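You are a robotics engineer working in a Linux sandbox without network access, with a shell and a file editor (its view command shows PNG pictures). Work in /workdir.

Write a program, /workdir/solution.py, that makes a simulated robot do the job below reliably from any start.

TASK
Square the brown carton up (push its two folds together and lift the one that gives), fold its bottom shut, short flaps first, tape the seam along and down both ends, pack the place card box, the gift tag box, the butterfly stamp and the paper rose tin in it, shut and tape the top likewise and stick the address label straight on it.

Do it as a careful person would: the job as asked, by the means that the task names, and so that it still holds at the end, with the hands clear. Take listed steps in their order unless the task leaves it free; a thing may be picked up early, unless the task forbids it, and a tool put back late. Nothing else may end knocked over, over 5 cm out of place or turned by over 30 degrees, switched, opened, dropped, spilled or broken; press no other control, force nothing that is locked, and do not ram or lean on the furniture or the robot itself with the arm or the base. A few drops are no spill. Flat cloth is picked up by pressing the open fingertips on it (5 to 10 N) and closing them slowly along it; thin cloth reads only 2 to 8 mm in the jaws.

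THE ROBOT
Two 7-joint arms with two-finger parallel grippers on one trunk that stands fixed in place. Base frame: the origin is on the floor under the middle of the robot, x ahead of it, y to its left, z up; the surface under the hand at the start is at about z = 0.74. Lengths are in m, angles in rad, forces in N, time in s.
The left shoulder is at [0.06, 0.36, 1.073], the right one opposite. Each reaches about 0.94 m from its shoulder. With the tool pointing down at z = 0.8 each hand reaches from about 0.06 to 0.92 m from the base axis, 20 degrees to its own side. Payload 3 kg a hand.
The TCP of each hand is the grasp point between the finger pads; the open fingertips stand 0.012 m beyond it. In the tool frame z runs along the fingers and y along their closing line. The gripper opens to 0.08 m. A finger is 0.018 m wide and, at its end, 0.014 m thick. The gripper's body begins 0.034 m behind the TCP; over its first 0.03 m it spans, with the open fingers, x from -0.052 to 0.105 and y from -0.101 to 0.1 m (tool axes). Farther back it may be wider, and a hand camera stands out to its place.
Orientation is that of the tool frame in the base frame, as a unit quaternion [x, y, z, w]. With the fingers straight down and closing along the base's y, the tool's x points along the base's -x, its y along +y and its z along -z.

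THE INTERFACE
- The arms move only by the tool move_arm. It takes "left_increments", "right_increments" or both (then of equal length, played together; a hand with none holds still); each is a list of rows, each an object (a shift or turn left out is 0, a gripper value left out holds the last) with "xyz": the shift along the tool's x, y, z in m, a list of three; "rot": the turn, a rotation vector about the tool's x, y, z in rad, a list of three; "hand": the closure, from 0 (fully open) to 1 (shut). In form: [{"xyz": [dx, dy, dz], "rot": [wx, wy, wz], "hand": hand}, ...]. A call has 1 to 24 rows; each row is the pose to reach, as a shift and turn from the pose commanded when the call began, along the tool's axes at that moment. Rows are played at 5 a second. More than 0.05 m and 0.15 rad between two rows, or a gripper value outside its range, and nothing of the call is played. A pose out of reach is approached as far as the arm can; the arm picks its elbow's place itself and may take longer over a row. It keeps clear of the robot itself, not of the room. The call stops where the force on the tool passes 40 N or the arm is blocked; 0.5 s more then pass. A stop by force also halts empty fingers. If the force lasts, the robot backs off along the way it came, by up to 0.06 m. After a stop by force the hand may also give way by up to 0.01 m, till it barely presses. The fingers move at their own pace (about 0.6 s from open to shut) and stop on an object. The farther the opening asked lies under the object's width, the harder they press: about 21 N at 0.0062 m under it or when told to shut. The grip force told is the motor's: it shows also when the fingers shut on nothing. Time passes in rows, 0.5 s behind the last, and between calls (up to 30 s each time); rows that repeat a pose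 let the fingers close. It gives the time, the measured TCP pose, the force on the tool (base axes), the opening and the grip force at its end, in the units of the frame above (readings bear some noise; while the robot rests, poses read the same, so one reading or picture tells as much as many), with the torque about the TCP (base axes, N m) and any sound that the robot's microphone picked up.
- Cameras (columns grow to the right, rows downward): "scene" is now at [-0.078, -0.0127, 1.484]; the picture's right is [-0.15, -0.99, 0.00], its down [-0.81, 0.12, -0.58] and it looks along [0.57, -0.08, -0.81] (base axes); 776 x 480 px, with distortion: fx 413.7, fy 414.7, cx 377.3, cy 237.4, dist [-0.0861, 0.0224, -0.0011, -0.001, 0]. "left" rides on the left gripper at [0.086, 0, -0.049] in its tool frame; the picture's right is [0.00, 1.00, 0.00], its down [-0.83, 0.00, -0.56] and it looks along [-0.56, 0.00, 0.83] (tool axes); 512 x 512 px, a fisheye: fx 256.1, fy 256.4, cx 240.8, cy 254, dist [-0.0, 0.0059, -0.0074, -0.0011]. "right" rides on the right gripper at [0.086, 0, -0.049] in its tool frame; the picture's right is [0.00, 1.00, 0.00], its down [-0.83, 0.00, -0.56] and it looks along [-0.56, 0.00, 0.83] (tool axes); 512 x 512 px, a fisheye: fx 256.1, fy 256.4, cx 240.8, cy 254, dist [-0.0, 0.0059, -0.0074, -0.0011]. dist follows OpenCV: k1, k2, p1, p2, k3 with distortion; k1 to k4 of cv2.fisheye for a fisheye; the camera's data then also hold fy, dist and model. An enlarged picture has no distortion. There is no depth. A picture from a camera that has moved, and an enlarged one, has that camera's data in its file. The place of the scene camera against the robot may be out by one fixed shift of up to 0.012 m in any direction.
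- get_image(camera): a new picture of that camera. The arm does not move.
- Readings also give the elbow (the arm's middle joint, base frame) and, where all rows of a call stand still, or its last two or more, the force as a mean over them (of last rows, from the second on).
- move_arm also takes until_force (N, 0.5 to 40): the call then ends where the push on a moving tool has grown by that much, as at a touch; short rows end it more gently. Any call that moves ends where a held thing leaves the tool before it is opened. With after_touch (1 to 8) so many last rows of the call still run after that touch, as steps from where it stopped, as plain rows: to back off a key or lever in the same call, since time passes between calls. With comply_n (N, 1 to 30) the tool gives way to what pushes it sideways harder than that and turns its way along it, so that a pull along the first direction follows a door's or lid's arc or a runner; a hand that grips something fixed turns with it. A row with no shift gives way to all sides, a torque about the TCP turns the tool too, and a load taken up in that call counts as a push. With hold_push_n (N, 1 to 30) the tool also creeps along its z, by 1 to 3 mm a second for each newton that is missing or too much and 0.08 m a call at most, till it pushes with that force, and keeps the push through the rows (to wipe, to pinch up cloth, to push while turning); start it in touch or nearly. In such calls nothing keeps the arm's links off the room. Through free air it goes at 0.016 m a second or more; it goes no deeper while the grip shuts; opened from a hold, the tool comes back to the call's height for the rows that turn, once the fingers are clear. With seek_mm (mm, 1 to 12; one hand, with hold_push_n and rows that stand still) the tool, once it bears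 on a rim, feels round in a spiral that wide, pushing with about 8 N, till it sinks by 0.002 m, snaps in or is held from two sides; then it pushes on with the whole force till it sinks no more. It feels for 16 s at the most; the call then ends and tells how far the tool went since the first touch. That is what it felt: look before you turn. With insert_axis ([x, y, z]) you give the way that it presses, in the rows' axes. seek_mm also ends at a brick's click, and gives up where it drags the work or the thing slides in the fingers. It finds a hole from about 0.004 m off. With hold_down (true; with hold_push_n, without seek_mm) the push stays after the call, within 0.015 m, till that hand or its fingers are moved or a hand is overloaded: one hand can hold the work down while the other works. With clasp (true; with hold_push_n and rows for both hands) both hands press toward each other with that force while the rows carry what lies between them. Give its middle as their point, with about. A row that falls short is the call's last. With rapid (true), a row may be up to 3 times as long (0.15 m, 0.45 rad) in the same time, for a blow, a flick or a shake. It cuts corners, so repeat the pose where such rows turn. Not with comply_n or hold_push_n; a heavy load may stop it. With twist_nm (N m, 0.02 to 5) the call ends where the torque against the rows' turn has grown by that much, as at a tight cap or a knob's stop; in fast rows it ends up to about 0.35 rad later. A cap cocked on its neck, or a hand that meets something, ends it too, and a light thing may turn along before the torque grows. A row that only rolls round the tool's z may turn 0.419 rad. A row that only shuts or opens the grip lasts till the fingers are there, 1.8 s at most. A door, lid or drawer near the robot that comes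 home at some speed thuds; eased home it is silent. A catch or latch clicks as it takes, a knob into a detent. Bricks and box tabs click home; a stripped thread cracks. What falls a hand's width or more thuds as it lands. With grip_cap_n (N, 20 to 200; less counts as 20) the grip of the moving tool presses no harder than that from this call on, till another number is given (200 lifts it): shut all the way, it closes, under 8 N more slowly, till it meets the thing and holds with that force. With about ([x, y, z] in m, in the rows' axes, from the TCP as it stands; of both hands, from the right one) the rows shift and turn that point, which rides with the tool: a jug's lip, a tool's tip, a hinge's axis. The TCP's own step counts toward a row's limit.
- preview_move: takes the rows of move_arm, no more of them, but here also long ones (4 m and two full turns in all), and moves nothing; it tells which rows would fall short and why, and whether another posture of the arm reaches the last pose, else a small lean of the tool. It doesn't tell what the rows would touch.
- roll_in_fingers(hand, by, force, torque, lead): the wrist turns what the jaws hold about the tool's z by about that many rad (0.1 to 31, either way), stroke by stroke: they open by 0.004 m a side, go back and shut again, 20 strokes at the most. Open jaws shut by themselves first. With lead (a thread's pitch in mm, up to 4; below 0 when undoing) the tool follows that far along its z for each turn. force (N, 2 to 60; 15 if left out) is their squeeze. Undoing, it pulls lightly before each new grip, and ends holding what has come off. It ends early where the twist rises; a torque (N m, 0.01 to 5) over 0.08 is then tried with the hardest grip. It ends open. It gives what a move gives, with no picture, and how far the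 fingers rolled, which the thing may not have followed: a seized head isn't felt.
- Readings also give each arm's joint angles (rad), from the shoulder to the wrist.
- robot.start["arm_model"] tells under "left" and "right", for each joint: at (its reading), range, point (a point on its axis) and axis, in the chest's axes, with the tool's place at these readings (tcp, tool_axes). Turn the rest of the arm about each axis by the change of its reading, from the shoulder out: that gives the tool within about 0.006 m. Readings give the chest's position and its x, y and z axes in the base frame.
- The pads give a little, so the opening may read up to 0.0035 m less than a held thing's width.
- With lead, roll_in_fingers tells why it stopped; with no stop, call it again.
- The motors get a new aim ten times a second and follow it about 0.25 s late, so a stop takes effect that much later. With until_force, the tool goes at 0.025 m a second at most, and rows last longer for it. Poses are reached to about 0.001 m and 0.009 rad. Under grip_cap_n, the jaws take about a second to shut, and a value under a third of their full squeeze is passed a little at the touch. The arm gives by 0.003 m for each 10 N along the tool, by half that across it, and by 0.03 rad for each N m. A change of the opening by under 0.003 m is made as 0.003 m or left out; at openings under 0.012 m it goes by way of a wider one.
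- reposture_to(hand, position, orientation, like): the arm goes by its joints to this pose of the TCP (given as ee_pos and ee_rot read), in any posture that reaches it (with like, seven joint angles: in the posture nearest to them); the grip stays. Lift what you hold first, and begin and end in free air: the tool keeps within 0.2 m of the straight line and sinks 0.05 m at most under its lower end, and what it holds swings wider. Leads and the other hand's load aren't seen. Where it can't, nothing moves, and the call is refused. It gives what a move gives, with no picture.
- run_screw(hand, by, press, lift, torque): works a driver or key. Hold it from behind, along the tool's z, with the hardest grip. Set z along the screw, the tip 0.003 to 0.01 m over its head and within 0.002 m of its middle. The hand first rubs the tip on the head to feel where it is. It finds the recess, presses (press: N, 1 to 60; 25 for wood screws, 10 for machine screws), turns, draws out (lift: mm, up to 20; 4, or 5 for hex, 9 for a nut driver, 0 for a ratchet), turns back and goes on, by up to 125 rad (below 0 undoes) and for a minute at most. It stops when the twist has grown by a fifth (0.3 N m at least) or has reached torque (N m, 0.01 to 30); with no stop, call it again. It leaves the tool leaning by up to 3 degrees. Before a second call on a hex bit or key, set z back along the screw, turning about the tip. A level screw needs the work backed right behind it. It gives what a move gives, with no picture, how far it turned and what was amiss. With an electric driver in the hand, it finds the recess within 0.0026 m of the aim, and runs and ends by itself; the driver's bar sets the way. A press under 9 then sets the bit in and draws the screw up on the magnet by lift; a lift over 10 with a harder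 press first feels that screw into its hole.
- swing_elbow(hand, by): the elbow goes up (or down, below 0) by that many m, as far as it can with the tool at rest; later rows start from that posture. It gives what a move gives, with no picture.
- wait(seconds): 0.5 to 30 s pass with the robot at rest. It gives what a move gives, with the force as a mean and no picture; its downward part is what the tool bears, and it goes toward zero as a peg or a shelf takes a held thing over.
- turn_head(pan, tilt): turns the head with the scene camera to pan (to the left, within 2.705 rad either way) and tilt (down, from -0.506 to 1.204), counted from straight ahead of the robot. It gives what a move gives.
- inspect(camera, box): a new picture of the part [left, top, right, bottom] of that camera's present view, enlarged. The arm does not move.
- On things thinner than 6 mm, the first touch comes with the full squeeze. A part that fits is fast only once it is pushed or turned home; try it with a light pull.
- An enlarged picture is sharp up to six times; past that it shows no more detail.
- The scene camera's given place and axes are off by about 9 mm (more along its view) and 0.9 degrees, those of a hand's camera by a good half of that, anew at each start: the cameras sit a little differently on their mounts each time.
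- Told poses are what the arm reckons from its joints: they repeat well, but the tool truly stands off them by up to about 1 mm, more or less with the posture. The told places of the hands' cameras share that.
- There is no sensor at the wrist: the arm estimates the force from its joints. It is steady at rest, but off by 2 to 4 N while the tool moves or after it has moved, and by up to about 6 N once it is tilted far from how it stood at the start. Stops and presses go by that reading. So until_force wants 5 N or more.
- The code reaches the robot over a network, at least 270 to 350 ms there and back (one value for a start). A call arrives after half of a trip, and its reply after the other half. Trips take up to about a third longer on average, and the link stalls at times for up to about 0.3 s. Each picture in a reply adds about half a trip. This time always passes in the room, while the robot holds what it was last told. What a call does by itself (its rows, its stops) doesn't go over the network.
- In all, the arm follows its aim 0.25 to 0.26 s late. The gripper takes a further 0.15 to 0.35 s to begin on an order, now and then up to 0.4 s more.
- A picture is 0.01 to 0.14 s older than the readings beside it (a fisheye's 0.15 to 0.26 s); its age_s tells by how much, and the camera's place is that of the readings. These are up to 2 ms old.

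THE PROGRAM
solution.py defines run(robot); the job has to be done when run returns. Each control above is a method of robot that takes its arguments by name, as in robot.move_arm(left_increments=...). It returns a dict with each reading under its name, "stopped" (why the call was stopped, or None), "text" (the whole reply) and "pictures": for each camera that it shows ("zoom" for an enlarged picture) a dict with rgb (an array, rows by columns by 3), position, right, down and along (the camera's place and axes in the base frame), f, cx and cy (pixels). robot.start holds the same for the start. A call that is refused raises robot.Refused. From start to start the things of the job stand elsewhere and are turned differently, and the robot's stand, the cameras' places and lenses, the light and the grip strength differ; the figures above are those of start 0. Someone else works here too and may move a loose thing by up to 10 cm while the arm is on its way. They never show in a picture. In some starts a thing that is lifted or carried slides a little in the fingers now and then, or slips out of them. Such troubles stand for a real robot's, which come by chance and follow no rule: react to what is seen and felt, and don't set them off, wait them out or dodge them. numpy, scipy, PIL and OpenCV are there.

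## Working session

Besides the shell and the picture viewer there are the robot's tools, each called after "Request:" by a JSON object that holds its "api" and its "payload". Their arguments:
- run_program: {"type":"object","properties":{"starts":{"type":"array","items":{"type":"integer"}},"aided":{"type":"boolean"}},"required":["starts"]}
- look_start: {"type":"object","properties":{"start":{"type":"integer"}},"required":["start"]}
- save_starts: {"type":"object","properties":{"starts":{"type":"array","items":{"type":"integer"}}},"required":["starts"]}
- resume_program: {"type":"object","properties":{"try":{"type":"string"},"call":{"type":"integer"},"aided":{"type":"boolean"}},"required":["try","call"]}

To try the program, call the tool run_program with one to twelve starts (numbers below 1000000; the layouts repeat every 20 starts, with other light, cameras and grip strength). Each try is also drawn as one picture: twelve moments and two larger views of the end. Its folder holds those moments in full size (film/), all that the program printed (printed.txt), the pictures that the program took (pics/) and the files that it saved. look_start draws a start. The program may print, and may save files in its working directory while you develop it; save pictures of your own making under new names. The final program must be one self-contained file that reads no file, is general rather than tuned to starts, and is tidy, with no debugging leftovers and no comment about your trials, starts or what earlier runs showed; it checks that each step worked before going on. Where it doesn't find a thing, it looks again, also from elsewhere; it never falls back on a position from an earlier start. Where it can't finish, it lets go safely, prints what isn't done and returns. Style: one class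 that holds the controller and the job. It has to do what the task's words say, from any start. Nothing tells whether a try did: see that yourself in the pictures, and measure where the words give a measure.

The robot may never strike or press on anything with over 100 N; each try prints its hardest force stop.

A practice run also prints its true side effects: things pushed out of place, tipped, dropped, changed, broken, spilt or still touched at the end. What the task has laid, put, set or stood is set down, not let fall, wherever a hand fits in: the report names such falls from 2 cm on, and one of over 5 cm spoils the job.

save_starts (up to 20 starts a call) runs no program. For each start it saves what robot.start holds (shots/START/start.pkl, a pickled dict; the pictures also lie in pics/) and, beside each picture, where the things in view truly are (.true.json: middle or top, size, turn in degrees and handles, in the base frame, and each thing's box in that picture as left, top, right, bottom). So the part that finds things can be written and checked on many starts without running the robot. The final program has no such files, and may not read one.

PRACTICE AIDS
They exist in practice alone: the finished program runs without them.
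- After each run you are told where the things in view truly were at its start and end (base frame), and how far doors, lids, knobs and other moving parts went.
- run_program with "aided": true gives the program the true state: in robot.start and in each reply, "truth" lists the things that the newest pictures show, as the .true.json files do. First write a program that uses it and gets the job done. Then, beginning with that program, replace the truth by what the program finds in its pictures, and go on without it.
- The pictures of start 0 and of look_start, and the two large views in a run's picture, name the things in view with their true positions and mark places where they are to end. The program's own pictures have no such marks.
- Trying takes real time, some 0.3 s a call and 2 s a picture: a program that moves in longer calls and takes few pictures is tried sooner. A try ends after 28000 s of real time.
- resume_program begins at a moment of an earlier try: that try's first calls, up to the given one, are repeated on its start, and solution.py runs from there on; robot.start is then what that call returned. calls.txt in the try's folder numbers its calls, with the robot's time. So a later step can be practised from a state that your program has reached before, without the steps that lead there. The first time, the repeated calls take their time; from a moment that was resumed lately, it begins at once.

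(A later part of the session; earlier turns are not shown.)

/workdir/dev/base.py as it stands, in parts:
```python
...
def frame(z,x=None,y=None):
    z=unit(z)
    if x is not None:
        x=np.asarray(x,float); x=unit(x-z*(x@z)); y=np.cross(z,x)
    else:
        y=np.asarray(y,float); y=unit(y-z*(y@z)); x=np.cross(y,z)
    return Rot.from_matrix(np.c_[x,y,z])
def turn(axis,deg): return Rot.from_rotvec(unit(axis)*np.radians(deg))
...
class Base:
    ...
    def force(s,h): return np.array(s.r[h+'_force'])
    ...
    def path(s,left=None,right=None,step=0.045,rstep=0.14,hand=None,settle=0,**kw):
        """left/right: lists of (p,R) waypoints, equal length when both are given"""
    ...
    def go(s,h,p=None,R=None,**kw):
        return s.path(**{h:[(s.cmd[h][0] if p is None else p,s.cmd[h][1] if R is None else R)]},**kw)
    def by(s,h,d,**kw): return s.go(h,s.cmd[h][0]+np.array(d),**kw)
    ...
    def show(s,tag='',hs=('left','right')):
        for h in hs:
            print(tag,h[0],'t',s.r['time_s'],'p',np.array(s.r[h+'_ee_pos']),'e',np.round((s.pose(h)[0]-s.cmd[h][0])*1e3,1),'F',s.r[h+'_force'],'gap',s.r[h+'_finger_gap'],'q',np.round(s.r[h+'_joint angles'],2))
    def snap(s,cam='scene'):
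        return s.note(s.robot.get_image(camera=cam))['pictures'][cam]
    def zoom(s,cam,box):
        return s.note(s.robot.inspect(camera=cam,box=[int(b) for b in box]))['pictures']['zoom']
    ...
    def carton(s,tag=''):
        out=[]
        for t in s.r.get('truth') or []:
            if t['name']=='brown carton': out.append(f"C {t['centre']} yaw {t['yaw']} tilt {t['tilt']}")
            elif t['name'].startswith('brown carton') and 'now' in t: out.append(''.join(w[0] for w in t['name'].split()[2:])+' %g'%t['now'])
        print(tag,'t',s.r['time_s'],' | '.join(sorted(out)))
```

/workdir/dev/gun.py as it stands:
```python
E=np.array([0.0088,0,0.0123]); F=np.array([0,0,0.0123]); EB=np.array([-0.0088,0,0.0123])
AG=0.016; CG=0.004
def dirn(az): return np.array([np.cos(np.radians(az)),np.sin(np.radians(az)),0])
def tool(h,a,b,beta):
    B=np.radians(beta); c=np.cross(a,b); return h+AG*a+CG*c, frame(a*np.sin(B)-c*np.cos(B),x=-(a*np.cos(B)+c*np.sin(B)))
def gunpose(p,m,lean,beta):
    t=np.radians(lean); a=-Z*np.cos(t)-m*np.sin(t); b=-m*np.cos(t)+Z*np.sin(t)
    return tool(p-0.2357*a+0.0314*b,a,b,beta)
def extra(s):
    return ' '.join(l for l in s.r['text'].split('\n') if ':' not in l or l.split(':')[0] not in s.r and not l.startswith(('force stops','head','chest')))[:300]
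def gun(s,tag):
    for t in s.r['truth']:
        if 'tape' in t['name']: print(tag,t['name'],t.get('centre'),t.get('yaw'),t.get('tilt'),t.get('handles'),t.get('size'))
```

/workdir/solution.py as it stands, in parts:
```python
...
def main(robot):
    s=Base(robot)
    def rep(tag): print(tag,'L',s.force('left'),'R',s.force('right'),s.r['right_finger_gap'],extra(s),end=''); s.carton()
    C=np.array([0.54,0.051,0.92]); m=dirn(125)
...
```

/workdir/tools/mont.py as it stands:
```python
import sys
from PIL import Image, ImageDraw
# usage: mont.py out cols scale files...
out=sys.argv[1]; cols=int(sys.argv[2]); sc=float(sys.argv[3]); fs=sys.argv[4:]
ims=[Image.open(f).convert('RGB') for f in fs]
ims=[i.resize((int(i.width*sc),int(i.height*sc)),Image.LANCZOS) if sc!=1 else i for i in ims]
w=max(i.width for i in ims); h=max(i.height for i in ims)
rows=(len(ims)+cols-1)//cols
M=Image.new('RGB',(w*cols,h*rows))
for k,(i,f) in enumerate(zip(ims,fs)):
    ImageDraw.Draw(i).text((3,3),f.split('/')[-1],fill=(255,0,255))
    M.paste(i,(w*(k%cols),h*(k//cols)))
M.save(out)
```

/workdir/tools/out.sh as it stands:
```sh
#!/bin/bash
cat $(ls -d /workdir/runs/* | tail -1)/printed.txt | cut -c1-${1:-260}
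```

View /tmp/m.png

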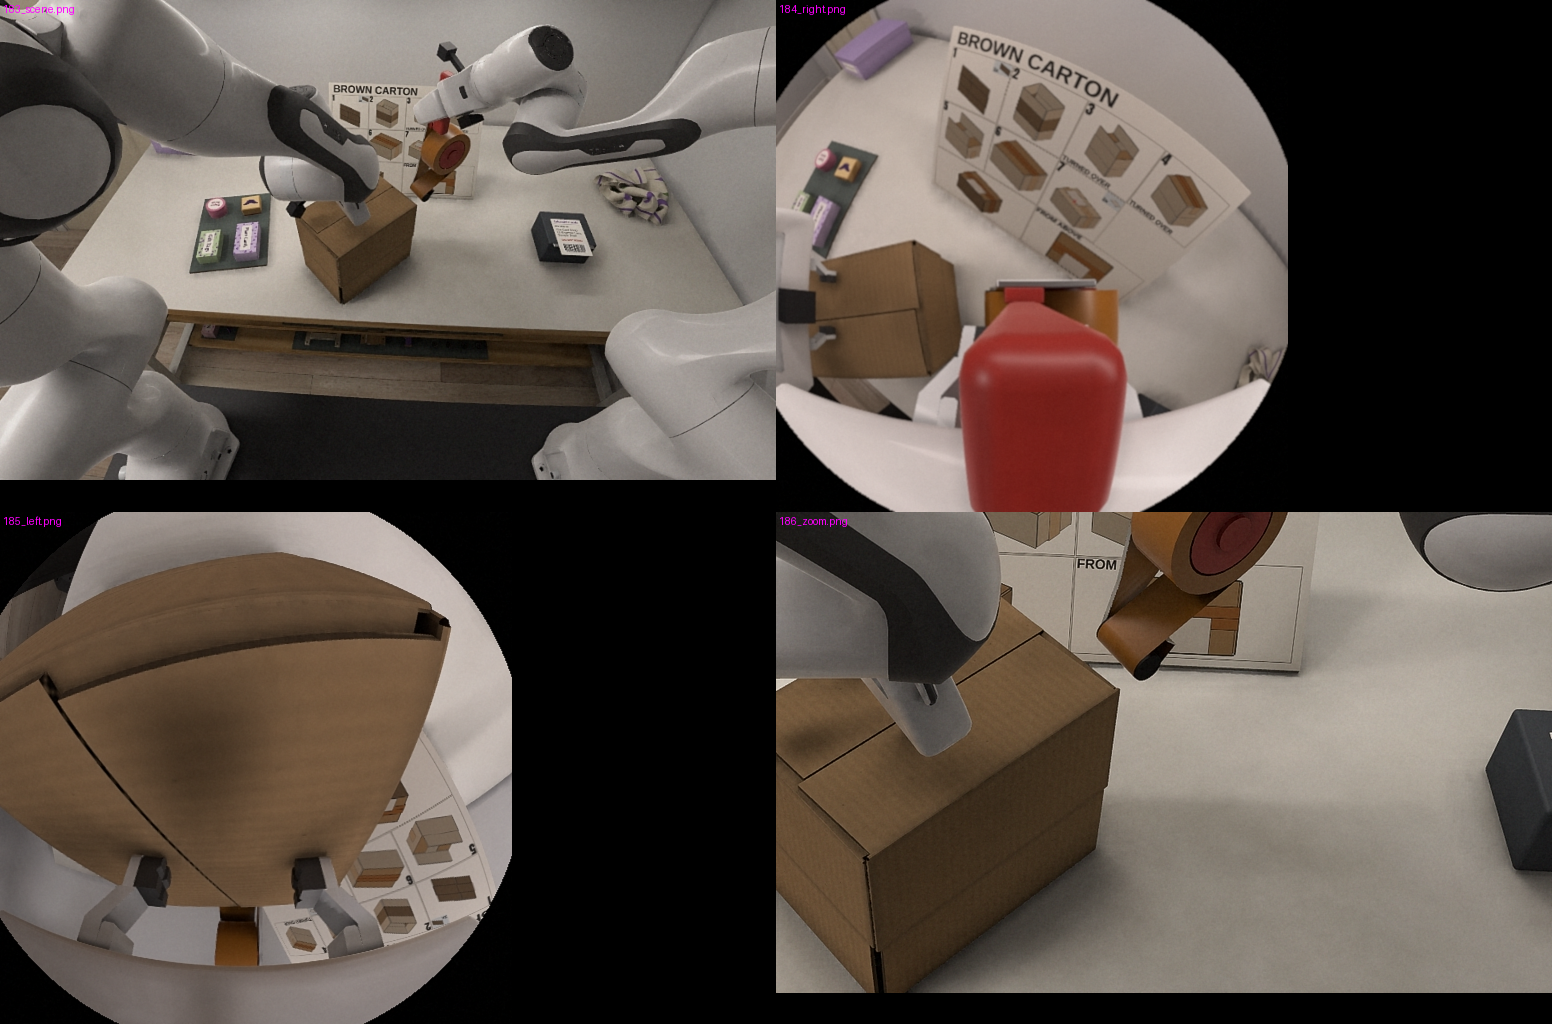

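```bash
cd /workdir; cat > dev/e18.py <<'EOF'
def main(robot):
    s=Base(robot)
    def rep(tag): print(tag,'L',s.force('left'),'R',s.force('right'),s.r['right_finger_gap'],extra(s),end=''); s.carton()
    C=np.array([0.5015,0.0835,0.92]); m=dirn(135.4)
    RL=turn(np.cross(m,Z),-25)*frame(-Z,x=m)
    s.by('left',[0,0,0.07],step=0.01)
    s.go('left',C+m*0.06+Z*0.075,RL,hand=0.3)
    s.go('left',C+m*0.06+Z*0.02,step=0.01)
    s.go('left',C+m*0.06+Z*0.009,step=0.004); rep('hold'); s.show()
    def G(d,z,l,**k): s.path(right=[gunpose(C+m*d+Z*z,m,l,46)],**k); rep((d,z,l))
    G(-0.14,-0.06,0)
    for d in (-0.127,-0.124,-0.122,-0.120): G(d,-0.06,0,step=0.004)
    s.zoom('scene',[330,150,480,280]); s.snap('right')
    for z in (-0.05,-0.03,-0.01,0.0): G(-0.120,z,0,step=0.006)
    s.zoom('scene',[330,150,480,280]); s.snap('right')
    G(-0.117,0.007,0,step=0.003); G(-0.11,0.0085,0,step=0.003); G(-0.09,0.0085,3,step=0.005); G(-0.07,0.0085,6,step=0.005)
    s.zoom('scene',[330,150,480,280]); s.snap('right'); s.show(); gun(s,''); print([t['name'] for t in s.r['truth']]); print(s.r['text'])
EOF
cat dev/base.py dev/gun.py dev/e18.py > solution.py
```

```text
(no output)
```

Request:
{"api": "resume_program", "payload": {"try": "034_start7", "call": 145, "aided": true}}

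```text
start 7: the program ran to its end; ended at 247 s after 5 calls; force stops 1, the hardest at 46 N; side effects: carton back bottom is still touched; carton front bottom is still touched; oc gun is still touched; picture: runs/035_start7/film.png
truly, at the start (base frame, m): brown carton middle [0.51, 0.07, 0.742], turned -90.0 degrees; place card box middle [0.523, 0.368, 0.762], turned 101.0 degrees; brown carton inside top [0.465, 0.07, 0.818], turned -90.0 degrees; gift tag box middle [0.502, 0.46, 0.76], turned 101.0 degrees; butterfly stamp middle [0.653, 0.393, 0.759], turned 106.0 degrees; paper rose tin middle [0.635, 0.486, 0.762], turned 101.0 degrees; address label middle [0.544, -0.435, 0.815], turned -90.0 degrees; carton leaflet middle [0.83, -0.02, 0.873], turned -90.0 degrees; brown carton back top flap middle [0.599, -0.08, 0.751], turned to 0.0 degrees (shut 90.0, open 0.0); brown carton back wall middle [0.51, -0.08, 0.751], turned to 178.0 degrees (shut 90.0, open 0.0); red parcel tape gun middle [0.53, -0.29, 0.769], turned 0.0 degrees; order board middle [0.575, 0.426, 0.743], turned 101.0 degrees; brown carton front top flap middle [0.599, 0.07, 0.742], turned to 0.0 degrees (shut 90.0, open 0.0); brown carton back bottom flap middle [0.421, -0.08, 0.751], turned to 0.0 degrees (shut 90.0, open 0.0); brown carton left top flap middle [0.595, 0.105, 0.748], turned to 0.0 degrees (shut 90.0, open 0.0); brown carton left bottom flap middle [0.425, 0.105, 0.748], turned to 0.0 degrees (shut 90.0, open 0.0)
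truly, at the end (base frame, m): brown carton middle [0.461, 0.055, 0.866], turned -47.0 degrees; place card box middle [0.523, 0.368, 0.762], turned 101.0 degrees; brown carton inside top [0.518, 0.107, 0.911], turned -47.0 degrees; gift tag box middle [0.502, 0.46, 0.76], turned 101.0 degrees; butterfly stamp middle [0.653, 0.393, 0.759], turned 106.0 degrees; paper rose tin middle [0.635, 0.486, 0.762], turned 101.0 degrees; address label middle [0.544, -0.435, 0.815], turned -90.0 degrees; brown carton left bottom flap middle [0.469, 0.158, 0.91], turned to 95.1 degrees (shut 90.0, open 0.0); brown carton front bottom flap middle [0.488, 0.08, 0.929], turned to 71.4 degrees (shut 90.0, open 0.0); brown carton back bottom flap middle [0.55, 0.129, 0.919], turned to 87.6 degrees (shut 90.0, open 0.0); brown carton left wall middle [0.444, 0.188, 0.866], turned to 87.4 degrees (shut 90.0, open 0.0); red parcel tape gun middle [0.65, -0.103, 1.007], turned 22.0 degrees; brown carton right bottom flap middle [0.571, 0.052, 0.912], turned to 92.0 degrees (shut 90.0, open 0.0); brown carton back wall middle [0.579, 0.154, 0.866], turned to 92.6 degrees (shut 90.0, open 0.0); brown carton left top flap middle [0.444, 0.188, 0.781], turned to -0.0 degrees (shut 90.0, open 0.0); brown carton front top flap middle [0.462, 0.056, 0.778], turned to 1.2 degrees (shut 90.0, open 0.0)
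truly, parts that move: brown carton back top flap turns from 90 (shut) to 0 (open) degrees: 0 at the start, 0 to 0 on the way, 0 at the end; brown carton back wall turns from 90 (shut) to 0 (open) degrees: 178 at the start, 90.2 to 178 on the way, 92.6 at the end; brown carton front top flap turns from 90 (shut) to 0 (open) degrees: 0 at the start, 0 to 1.8 on the way, 1.2 at the end; brown carton back bottom flap turns from 90 (shut) to 0 (open) degrees: 0 at the start, 0 to 90.4 on the way, 87.6 at the end; brown carton left top flap turns from 90 (shut) to 0 (open) degrees: 0 at the start, 0 to 0 on the way, -0 at the end; brown carton left bottom flap turns from 90 (shut) to 0 (open) degrees: 0 at the start, 0 to 95.3 on the way, 95.1 at the end; brown carton left wall turns from 90 (shut) to 0 (open) degrees: 89.8 at the start, 87.4 to 89.8 on the way, 87.4 at the end; brown carton front bottom flap turns from 90 (shut) to 0 (open) degrees: 44.2 at the start, 44.1 to 90.5 on the way, 71.4 at the end
   STOP stopped in row 3 (left hand): the force on the tool passed its limit at 46 N (the readings are from after the stop); the
 l t 246.4 p [0.459  0.1247 0.9378] e [0. 0. 0.] F [-1.3, 3.9, 9.1] gap 0.0563 q [-1.5   0.24  1.92  2.76 -0.24  0.07 -0.16]
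 r t 246.4 p [ 0.635  -0.0922  1.0851] e [-0.3 -0.4  0.4] F [-0.2, 1.0, -5.5] gap 0.022 q [-1.04  0.64  1.49  2.17 -1.29  0.35 -2.46]
 t 246.4 C [0.46, 0.055, 0.866] yaw -47.0 tilt 90 | bbf 87.7 | bw 92.6 | fbf 70.5 | ftf 1.8 | lbf 95.1 | ltf -0 | lw 87.4 | rbf 92
HALT
```

```bash
cd /workdir; tools/out.sh | sed 's/tilt 90//'; R=$(ls -d runs/* | tail -1); tail -1 $R/calls.txt; python3 tools/mont.py /tmp/m.png 2 0.8 $(ls $R/pics/*.png | tail -6)
```

```text
   STOP stopped in row 3 (left hand): the force on the tool passed its limit at 46 N (the readings are from after the stop); the
 l t 246.4 p [0.459  0.1247 0.9378] e [0. 0. 0.] F [-1.3, 3.9, 9.1] gap 0.0563 q [-1.5   0.24  1.92  2.76 -0.24  0.07 -0.16]
 r t 246.4 p [ 0.635  -0.0922  1.0851] e [-0.3 -0.4  0.4] F [-0.2, 1.0, -5.5] gap 0.022 q [-1.04  0.64  1.49  2.17 -1.29  0.35 -2.46]
 t 246.4 C [0.46, 0.055, 0.866] yaw -47.0  | bbf 87.7 | bw 92.6 | fbf 70.5 | ftf 1.8 | lbf 95.1 | ltf -0 | lw 87.4 | rbf 92
HALT
150 246.7 s get_image
```

View /tmp/m.png

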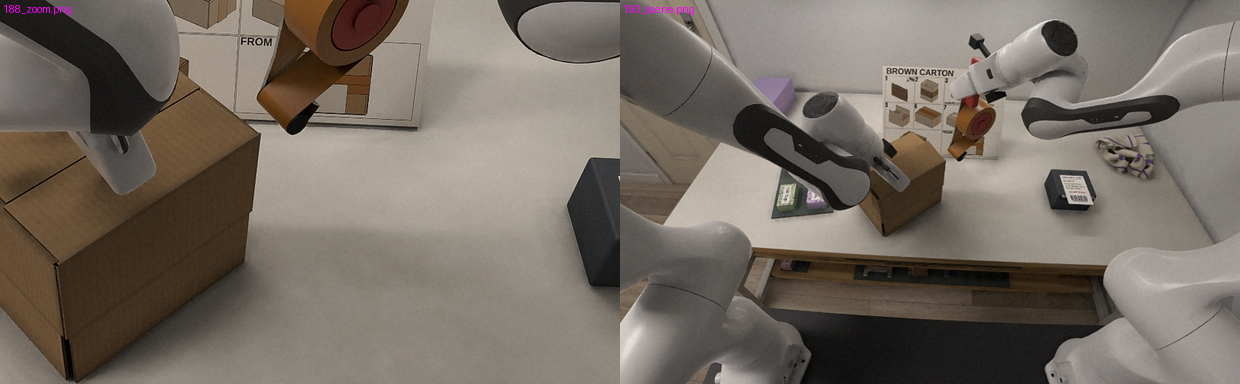

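```bash
cd /workdir; ls; cat dev/base.py dev/gun.py; cat dev/e17.py dev/e18.py
```

```text
dev
pics
runs
shots
solution.py
start0
tools
import numpy as np, json, pickle, cv2
from scipy.spatial.transform import Rotation as Rot, Slerp
np.set_printoptions(precision=4, suppress=True, linewidth=200)
X,Y,Z=np.eye(3)
def unit(v):
    v=np.asarray(v,float); return v/np.linalg.norm(v)
def frame(z,x=None,y=None):
    z=unit(z)
    if x is not None:
        x=np.asarray(x,float); x=unit(x-z*(x@z)); y=np.cross(z,x)
    else:
        y=np.asarray(y,float); y=unit(y-z*(y@z)); x=np.cross(y,z)
    return Rot.from_matrix(np.c_[x,y,z])
def turn(axis,deg): return Rot.from_rotvec(unit(axis)*np.radians(deg))
DOWN=Rot.from_quat([0,1,0,0])
class Halt(Exception): pass
def run(robot):
    try: main(robot)
    except Halt: print('HALT')
class Base:
    def __init__(s,robot):
        s.robot=robot; s.r=robot.start; s.cmd={}; s.T={}
        for h in ('left','right'): s.cmd[h]=s.pose(h)
        s.note(robot.start)
    def note(s,r):
        s.r={**s.r,**r}
        for t in r.get('truth') or []: s.T[t['name']]=t
        return r
    def pose(s,h): return np.array(s.r[h+'_ee_pos']),Rot.from_quat(s.r[h+'_ee_rot'])
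    def force(s,h): return np.array(s.r[h+'_force'])
    def sync(s,*hs):
        for h in hs or ('left','right'): s.cmd[h]=s.pose(h)
    def path(s,left=None,right=None,step=0.045,rstep=0.14,hand=None,settle=0,**kw):
        """left/right: lists of (p,R) waypoints, equal length when both are given"""
        W={h:w for h,w in (('left',left),('right',right)) if w is not None}
        rows={h:[] for h in W}; cur={h:s.cmd[h] for h in W}
        for i in range(len(next(iter(W.values())))):
            n=1
            for h in W:
                p,R=W[h][i]; n=max(n,int(np.ceil(np.linalg.norm(np.array(p)-cur[h][0])/step-1e-6)),int(np.ceil((cur[h][1].inv()*R).magnitude()/rstep-1e-6)))
            for h in W:
                p,R=W[h][i]; p=np.array(p,float); p0,R0=cur[h]; rv=(R0.inv()*R).as_rotvec()
                rows[h]+=[(p0+(p-p0)*k/n,R0*Rot.from_rotvec(rv*k/n)) for k in range(1,n+1)]
                cur[h]=(p,R)
        for h in W: rows[h]+=[rows[h][-1]]*settle
        N=len(next(iter(rows.values())))
        for a in range(0,N,24):
            args={}
            for h in W:
                p0,R0=s.cmd[h]; L=[]
                for p,R in rows[h][a:a+24]:
                    d={'xyz':[float(v) for v in R0.inv().apply(p-p0)],'rot':[float(v) for v in (R0.inv()*R).as_rotvec()]}
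                    if hand is not None:
                        g=hand.get(h) if isinstance(hand,dict) else hand
                        if g is not None: d['hand']=float(g)
                    L.append(d)
                args[h+'_increments']=L
            s.note(s.robot.move_arm(**args,**kw))
            for h in W: s.cmd[h]=rows[h][a:a+24][-1]
            head=s.r['text'].split('time_s')[0].strip()
            if head and not s.r['stopped']: print('   >>',head[:400])
            if s.r['stopped'] or 'hold_push_n' in kw or 'comply_n' in kw:
                s.sync(*W)
                if s.r['stopped']:
                    print('   STOP',s.r['stopped'][:120])
                    if 'until_force' not in kw: s.show(); s.carton(); s.snap(); raise Halt()
                    return False
            for h in W:
                p,R=s.pose(h); e=np.linalg.norm(p-s.cmd[h][0]); a_=(R.inv()*s.cmd[h][1]).magnitude()
                if e>0.012 or a_>0.08:
                    print('   OFF',h,round(e,4),round(a_,3),s.r[h+'_joint angles']); s.sync(h); return False
        return True
    def post(s,h,P,like):
        try: s.note(s.robot.reposture_to(hand=h,position=[float(v) for v in P[0]],orientation=[float(v) for v in P[1].as_quat()],like=[float(v) for v in like]))
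        except s.robot.Refused as e: print('   REFUSED',e); return False
        s.sync(h); return True
    def go(s,h,p=None,R=None,**kw):
        return s.path(**{h:[(s.cmd[h][0] if p is None else p,s.cmd[h][1] if R is None else R)]},**kw)
    def by(s,h,d,**kw): return s.go(h,s.cmd[h][0]+np.array(d),**kw)
    def grip(s,h,v,**kw): return s.go(h,hand=v,**kw)
    def show(s,tag='',hs=('left','right')):
        for h in hs:
            print(tag,h[0],'t',s.r['time_s'],'p',np.array(s.r[h+'_ee_pos']),'e',np.round((s.pose(h)[0]-s.cmd[h][0])*1e3,1),'F',s.r[h+'_force'],'gap',s.r[h+'_finger_gap'],'q',np.round(s.r[h+'_joint angles'],2))
    def snap(s,cam='scene'):
        return s.note(s.robot.get_image(camera=cam))['pictures'][cam]
    def zoom(s,cam,box):
        return s.note(s.robot.inspect(camera=cam,box=[int(b) for b in box]))['pictures']['zoom']
    def cam_pose(s,eye,at,up):
        """tool pose that puts the hand camera at eye, looking at at; picture's down is along up"""
        a=unit(np.array(at)-np.array(eye)); d=np.array(up,float); d=unit(d-a*(d@a)); r=np.cross(d,a)
        C=np.c_[[0,1,0],[-0.8266,0,-0.5628],[-0.5628,0,0.8266]]
        R=Rot.from_matrix(np.c_[r,d,a]@C.T)
        return np.array(eye)-R.apply([0.0865,0,-0.0485]),R
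    def carton(s,tag=''):
        out=[]
        for t in s.r.get('truth') or []:
            if t['name']=='brown carton': out.append(f"C {t['centre']} yaw {t['yaw']} tilt {t['tilt']}")
            elif t['name'].startswith('brown carton') and 'now' in t: out.append(''.join(w[0] for w in t['name'].split()[2:])+' %g'%t['now'])
        print(tag,'t',s.r['time_s'],' | '.join(sorted(out)))
E=np.array([0.0088,0,0.0123]); F=np.array([0,0,0.0123]); EB=np.array([-0.0088,0,0.0123])
AG=0.016; CG=0.004
def dirn(az): return np.array([np.cos(np.radians(az)),np.sin(np.radians(az)),0])
def tool(h,a,b,beta):
    B=np.radians(beta); c=np.cross(a,b); return h+AG*a+CG*c, frame(a*np.sin(B)-c*np.cos(B),x=-(a*np.cos(B)+c*np.sin(B)))
def gunpose(p,m,lean,beta):
    t=np.radians(lean); a=-Z*np.cos(t)-m*np.sin(t); b=-m*np.cos(t)+Z*np.sin(t)
    return tool(p-0.2357*a+0.0314*b,a,b,beta)
def extra(s):
    return ' '.join(l for l in s.r['text'].split('\n') if ':' not in l or l.split(':')[0] not in s.r and not l.startswith(('force stops','head','chest')))[:300]
def gun(s,tag):
    for t in s.r['truth']:
        if 'tape' in t['name']: print(tag,t['name'],t.get('centre'),t.get('yaw'),t.get('tilt'),t.get('handles'),t.get('size'))
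def main(robot):
    s=Base(robot)
    def rep(tag): print(tag,'L',s.force('left'),'R',s.force('right'),s.r['right_finger_gap'],extra(s),end=''); s.carton()
    C=np.array([0.54,0.051,0.92]); m=dirn(125)
    p,R=tool(np.array([0.5,-0.33,1.17]),X,Y,15)
    s.go('right',p,R); s.post('right',(p,R),[0.3,-0.4,-0.2,2.5,-0.4,0.9,0.3]); s.show()
    P=gunpose(C-m*0.22+Z*0.03,m,0,46)
    s.path(right=[(p+[0.04,0,0],turn(Z,100)*R),(p+[0.1,0.05,0],turn(Z,200)*R),P]); s.show()
    s.post('right',P,[-1.13,0.78,1.56,2.11,-1.21,0.46,-2.66]); s.show(); s.snap(); gun(s,'up')
    RL=turn(np.cross(m,Z),-15)*frame(-Z,x=m)
    s.go('left',C+m*0.07+Z*0.12,RL,hand=0.3)
    s.go('left',C+m*0.07+Z*0.065)
    s.go('left',C+m*0.07+Z*0.02,step=0.01)
    s.go('left',C+m*0.07+Z*0.006,step=0.004); rep('hold'); s.show()
    s.path(right=[gunpose(C-m*0.14-Z*0.055,m,0,46)]); s.snap(); gun(s,'near'); s.snap('right'); s.snap('left'); s.zoom('scene',[330,150,530,300]); rep('near'); s.show()
def main(robot):
    s=Base(robot)
    def rep(tag): print(tag,'L',s.force('left'),'R',s.force('right'),s.r['right_finger_gap'],extra(s),end=''); s.carton()
    C=np.array([0.5015,0.0835,0.92]); m=dirn(135.4)
    RL=turn(np.cross(m,Z),-25)*frame(-Z,x=m)
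    s.by('left',[0,0,0.07],step=0.01)
    s.go('left',C+m*0.06+Z*0.075,RL,hand=0.3)
    s.go('left',C+m*0.06+Z*0.02,step=0.01)
    s.go('left',C+m*0.06+Z*0.009,step=0.004); rep('hold'); s.show()
    def G(d,z,l,**k): s.path(right=[gunpose(C+m*d+Z*z,m,l,46)],**k); rep((d,z,l))
    G(-0.14,-0.06,0)
    for d in (-0.127,-0.124,-0.122,-0.120): G(d,-0.06,0,step=0.004)
    s.zoom('scene',[330,150,480,280]); s.snap('right')
    for z in (-0.05,-0.03,-0.01,0.0): G(-0.120,z,0,step=0.006)
    s.zoom('scene',[330,150,480,280]); s.snap('right')
    G(-0.117,0.007,0,step=0.003); G(-0.11,0.0085,0,step=0.003); G(-0.09,0.0085,3,step=0.005); G(-0.07,0.0085,6,step=0.005)
    s.zoom('scene',[330,150,480,280]); s.snap('right'); s.show(); gun(s,''); print([t['name'] for t in s.r['truth']]); print(s.r['text'])
```

```bash
cd /workdir; ls runs/034_start7 runs/034_start7/pics runs/034_start7/film; tail -25 runs/034_start7/calls.txt | cut -c1-200; cat runs/034_start7/printed.txt | cut -c1-300; cat tools/out.sh tools/mont.py
```

```text
runs/034_start7:
calls.txt
film
film.png
pics
printed.txt
solution.py

runs/034_start7/film:
00_165s.png
01_174s.png
02_174s.png
03_187s.png
04_197s.png
05_209s.png
06_209s.png
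07_222s.png
08_228s.png
09_238s.png
10_238s.png
11_240s.png

runs/034_start7/pics:
170_right.json
170_right.png
177_scene.json
177_scene.png
183_scene.json
183_scene.png
184_right.json
184_right.png
185_left.json
185_left.png
186_zoom.json
186_zoom.png
121 191.1 s move_arm
122 193.1 s move_arm
123 193.4 s get_image
124 195.6 s move_arm
125 197.2 s move_arm
126 198.8 s move_arm
127 200.4 s move_arm
128 202.0 s move_arm
129 203.7 s move_arm
130 209.5 s wait
131 209.8 s get_image
132 212.0 s move_arm
133 218.0 s move_arm
134 221.6 s move_arm
135 228.1 s reposture_to
136 228.4 s get_image
137 231.1 s move_arm
138 232.4 s move_arm
139 234.3 s move_arm
140 235.9 s move_arm
141 237.5 s move_arm
142 237.8 s get_image
143 238.2 s get_image
144 238.7 s get_image
145 239.2 s inspect
   REFUSED it found no way there; nothing moved
 l t 212.0 p [0.5002 0.2497 1.1002] e [ 0.  -0.1  0. ] F [0.8, 0.2, -0.2] gap 0.0403 q [-2.07  0.42  2.4   2.31 -0.3   1.16  0.49]
 r t 212.0 p [ 0.5171 -0.33    1.1745] e [1.1 0.  0.5] F [0.5, 0.9, -5.2] gap 0.022 q [ 2.08  0.83 -2.27  2.31  0.72  1.24 -0.49]
 l t 221.6 p [0.5003 0.2501 1.1001] e [ 0.1  0.3 -0.1] F [3.1, 0.2, -0.3] gap 0.0403 q [-2.07  0.43  2.4   2.31 -0.31  1.16  0.49]
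 r t 221.6 p [ 0.6813 -0.1568  1.1702] e [0.4 0.4 0.5] F [-0.2, 0.9, -5.2] gap 0.022 q [ 1.93 -0.61 -1.5   2.06 -0.79  0.46 -2.96]
 l t 228.1 p [0.5004 0.25   1.1   ] e [ 0.2  0.2 -0.2] F [2.3, -0.7, -1.4] gap 0.0403 q [-2.07  0.43  2.4   2.31 -0.31  1.16  0.49]
 r t 228.1 p [ 0.6807 -0.1573  1.1694] e [0. 0. 0.] F [0.9, 0.9, -5.5] gap 0.022 q [-1.18  0.8   1.68  2.04 -1.07  0.59 -2.8 ]
up red parcel tape gun [0.695, -0.168, 1.091] 55.0 91 [[0.684, -0.154, 1.185]] [0.307, 0.125, 0.058]
hold L [-3.7  2.9 26.3] R [ 1.5 -0.2 -6.2] 0.022  t 235.9 C [0.445, 0.031, 0.866] yaw -45.0 tilt 90 | bbf 90.4 | btf 2.9 | bw 92.4 | fbf 90.5 | lbf 95.2 | lw 87.6 | rbf 92 | rw 87.6
 l t 235.9 p [0.5023 0.1094 0.9322] e [2.5 1.1 6.2] F [-3.7, 2.9, 26.3] gap 0.0553 q [-1.46 -0.09  1.99  2.5   0.49  0.4  -0.84]
 r t 235.9 p [ 0.6805 -0.1572  1.1697] e [-0.2  0.1  0.3] F [1.5, -0.2, -6.2] gap 0.022 q [-1.18  0.8   1.68  2.04 -1.07  0.59 -2.8 ]
near red parcel tape gun [0.65, -0.102, 1.007] 38.0 91 [[0.639, -0.089, 1.101]] [0.307, 0.125, 0.058]
near L [-2.2  2.2 25.6] R [ 0.9  1.9 -5.6] 0.022 3.16 times; it has an f, cx and cy of its own t 237.5 C [0.445, 0.031, 0.866] yaw -45.0 tilt 90 | bbf 90.4 | bw 92.4 | fbf 90.5 | lbf 95.2 | ltf -0 | lw 87.6 | rbf 92 | rw 87.6
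 l t 237.5 p [0.5025 0.1096 0.9322] e [2.7 1.3 6.2] F [-2.2, 2.2, 25.6] gap 0.0553 q [-1.46 -0.09  1.99  2.5   0.49  0.4  -0.84]
 r t 237.5 p [ 0.6353 -0.0918  1.0851] e [ 0.3 -0.1  0.4] F [0.9, 1.9, -5.6] gap 0.022 q [-1.04  0.64  1.49  2.17 -1.28  0.34 -2.46]
#!/bin/bash
cat $(ls -d /workdir/runs/* | tail -1)/printed.txt | cut -c1-${1:-260}
import sys
from PIL import Image, ImageDraw
# usage: mont.py out cols scale files...
out=sys.argv[1]; cols=int(sys.argv[2]); sc=float(sys.argv[3]); fs=sys.argv[4:]
ims=[Image.open(f).convert('RGB') for f in fs]
ims=[i.resize((int(i.width*sc),int(i.height*sc)),Image.LANCZOS) if sc!=1 else i for i in ims]
w=max(i.width for i in ims); h=max(i.height for i in ims)
rows=(len(ims)+cols-1)//cols
M=Image.new('RGB',(w*cols,h*rows))
for k,(i,f) in enumerate(zip(ims,fs)):
    ImageDraw.Draw(i).text((3,3),f.split('/')[-1],fill=(255,0,255))
    M.paste(i,(w*(k%cols),h*(k//cols)))
M.save(out)
```

View /workdir/runs/034_start7/film.png

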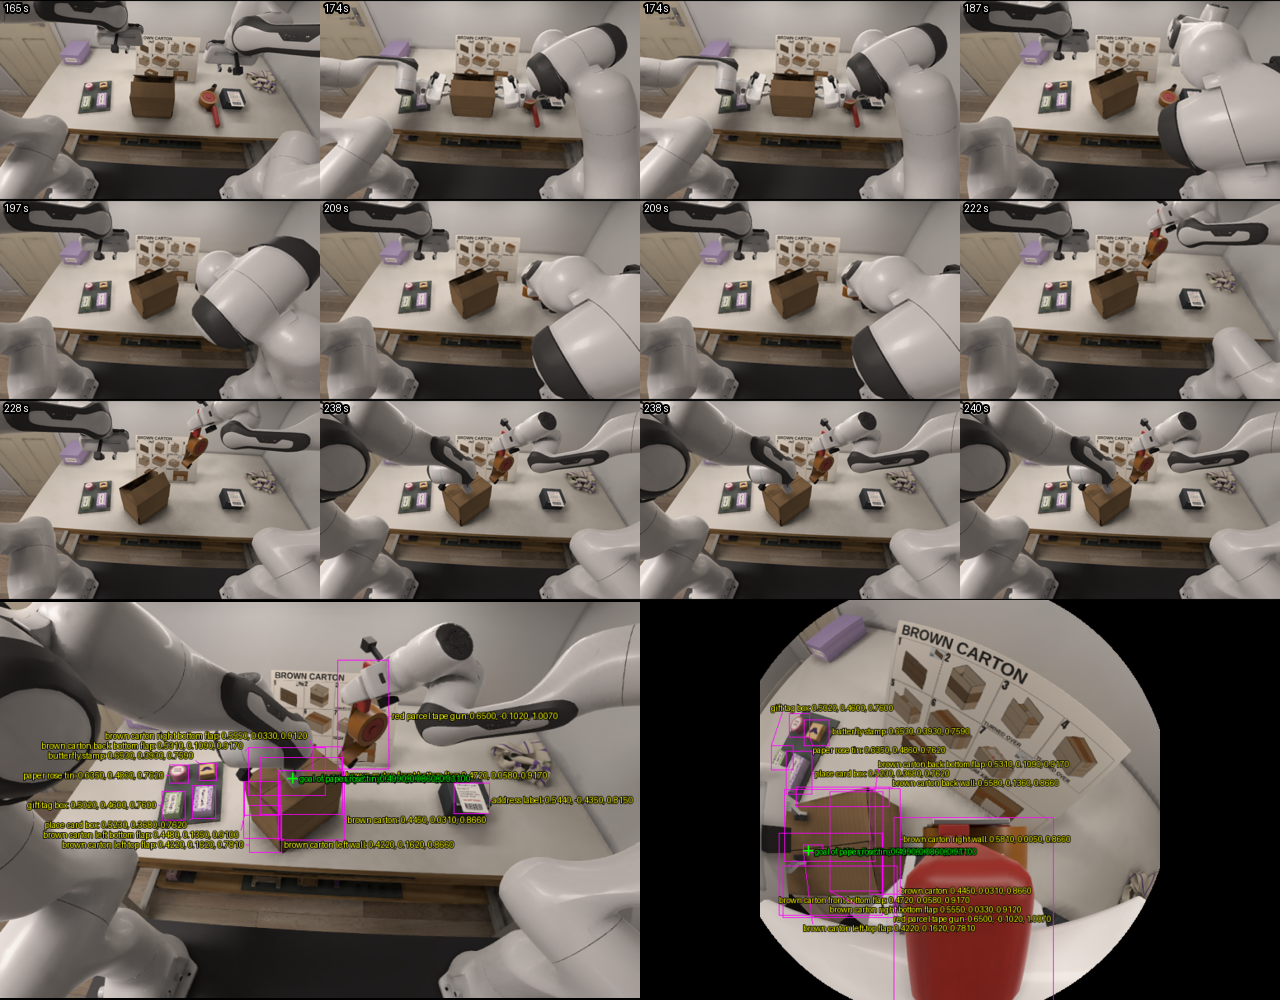

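```bash
cd /workdir; cat > dev/e19.py <<'EOF'
def main(robot):
    s=Base(robot)
    def rep(tag): print(tag,'L',s.force('left'),'R',s.force('right'),s.r['right_finger_gap'],extra(s),end=''); s.carton()
    C=np.array([0.54,0.051,0.92]); m=dirn(125)
    p,R=tool(np.array([0.5,-0.33,1.17]),X,Y,15)
    s.go('right',p,R)
    P=gunpose(C-m*0.22+Z*0.03,m,0,46)
    s.path(right=[(p+[0.04,0,0],turn(Z,100)*R),(p+[0.1,0.05,0],turn(Z,200)*R),P]); s.show(); s.snap(); gun(s,'up')
    RL=turn(np.cross(m,Z),-15)*frame(-Z,x=m)
    s.go('left',C+m*0.07+Z*0.12,RL,hand=0.3)
    s.go('left',C+m*0.07+Z*0.065)
    s.go('left',C+m*0.07+Z*0.02,step=0.01)
    s.go('left',C+m*0.07+Z*0.007,step=0.004); rep('hold'); s.show()
    def G(d,z,l,**k): s.path(right=[gunpose(C+m*d+Z*z,m,l,46)],**k); rep((d,z,l))
    G(-0.14,-0.06,0); s.snap(); gun(s,'near')
    for d in (-0.127,-0.124,-0.122,-0.120): G(d,-0.06,0,step=0.004)
    s.zoom('scene',[330,150,500,280]); s.snap('right')
    for z in (-0.05,-0.03,-0.01,0.0): G(-0.120,z,0,step=0.006)
    s.zoom('scene',[330,150,500,280]); s.snap('right')
    G(-0.117,0.007,0,step=0.003); G(-0.11,0.0085,0,step=0.003); G(-0.09,0.0085,3,step=0.005); G(-0.07,0.0085,6,step=0.005)
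    s.zoom('scene',[330,150,500,280]); s.snap('right'); s.show(); gun(s,''); print([t['name'] for t in s.r['truth']]); print(s.r['text'])
EOF
cat dev/base.py dev/gun.py dev/e19.py > solution.py
```

```text
(no output)
```

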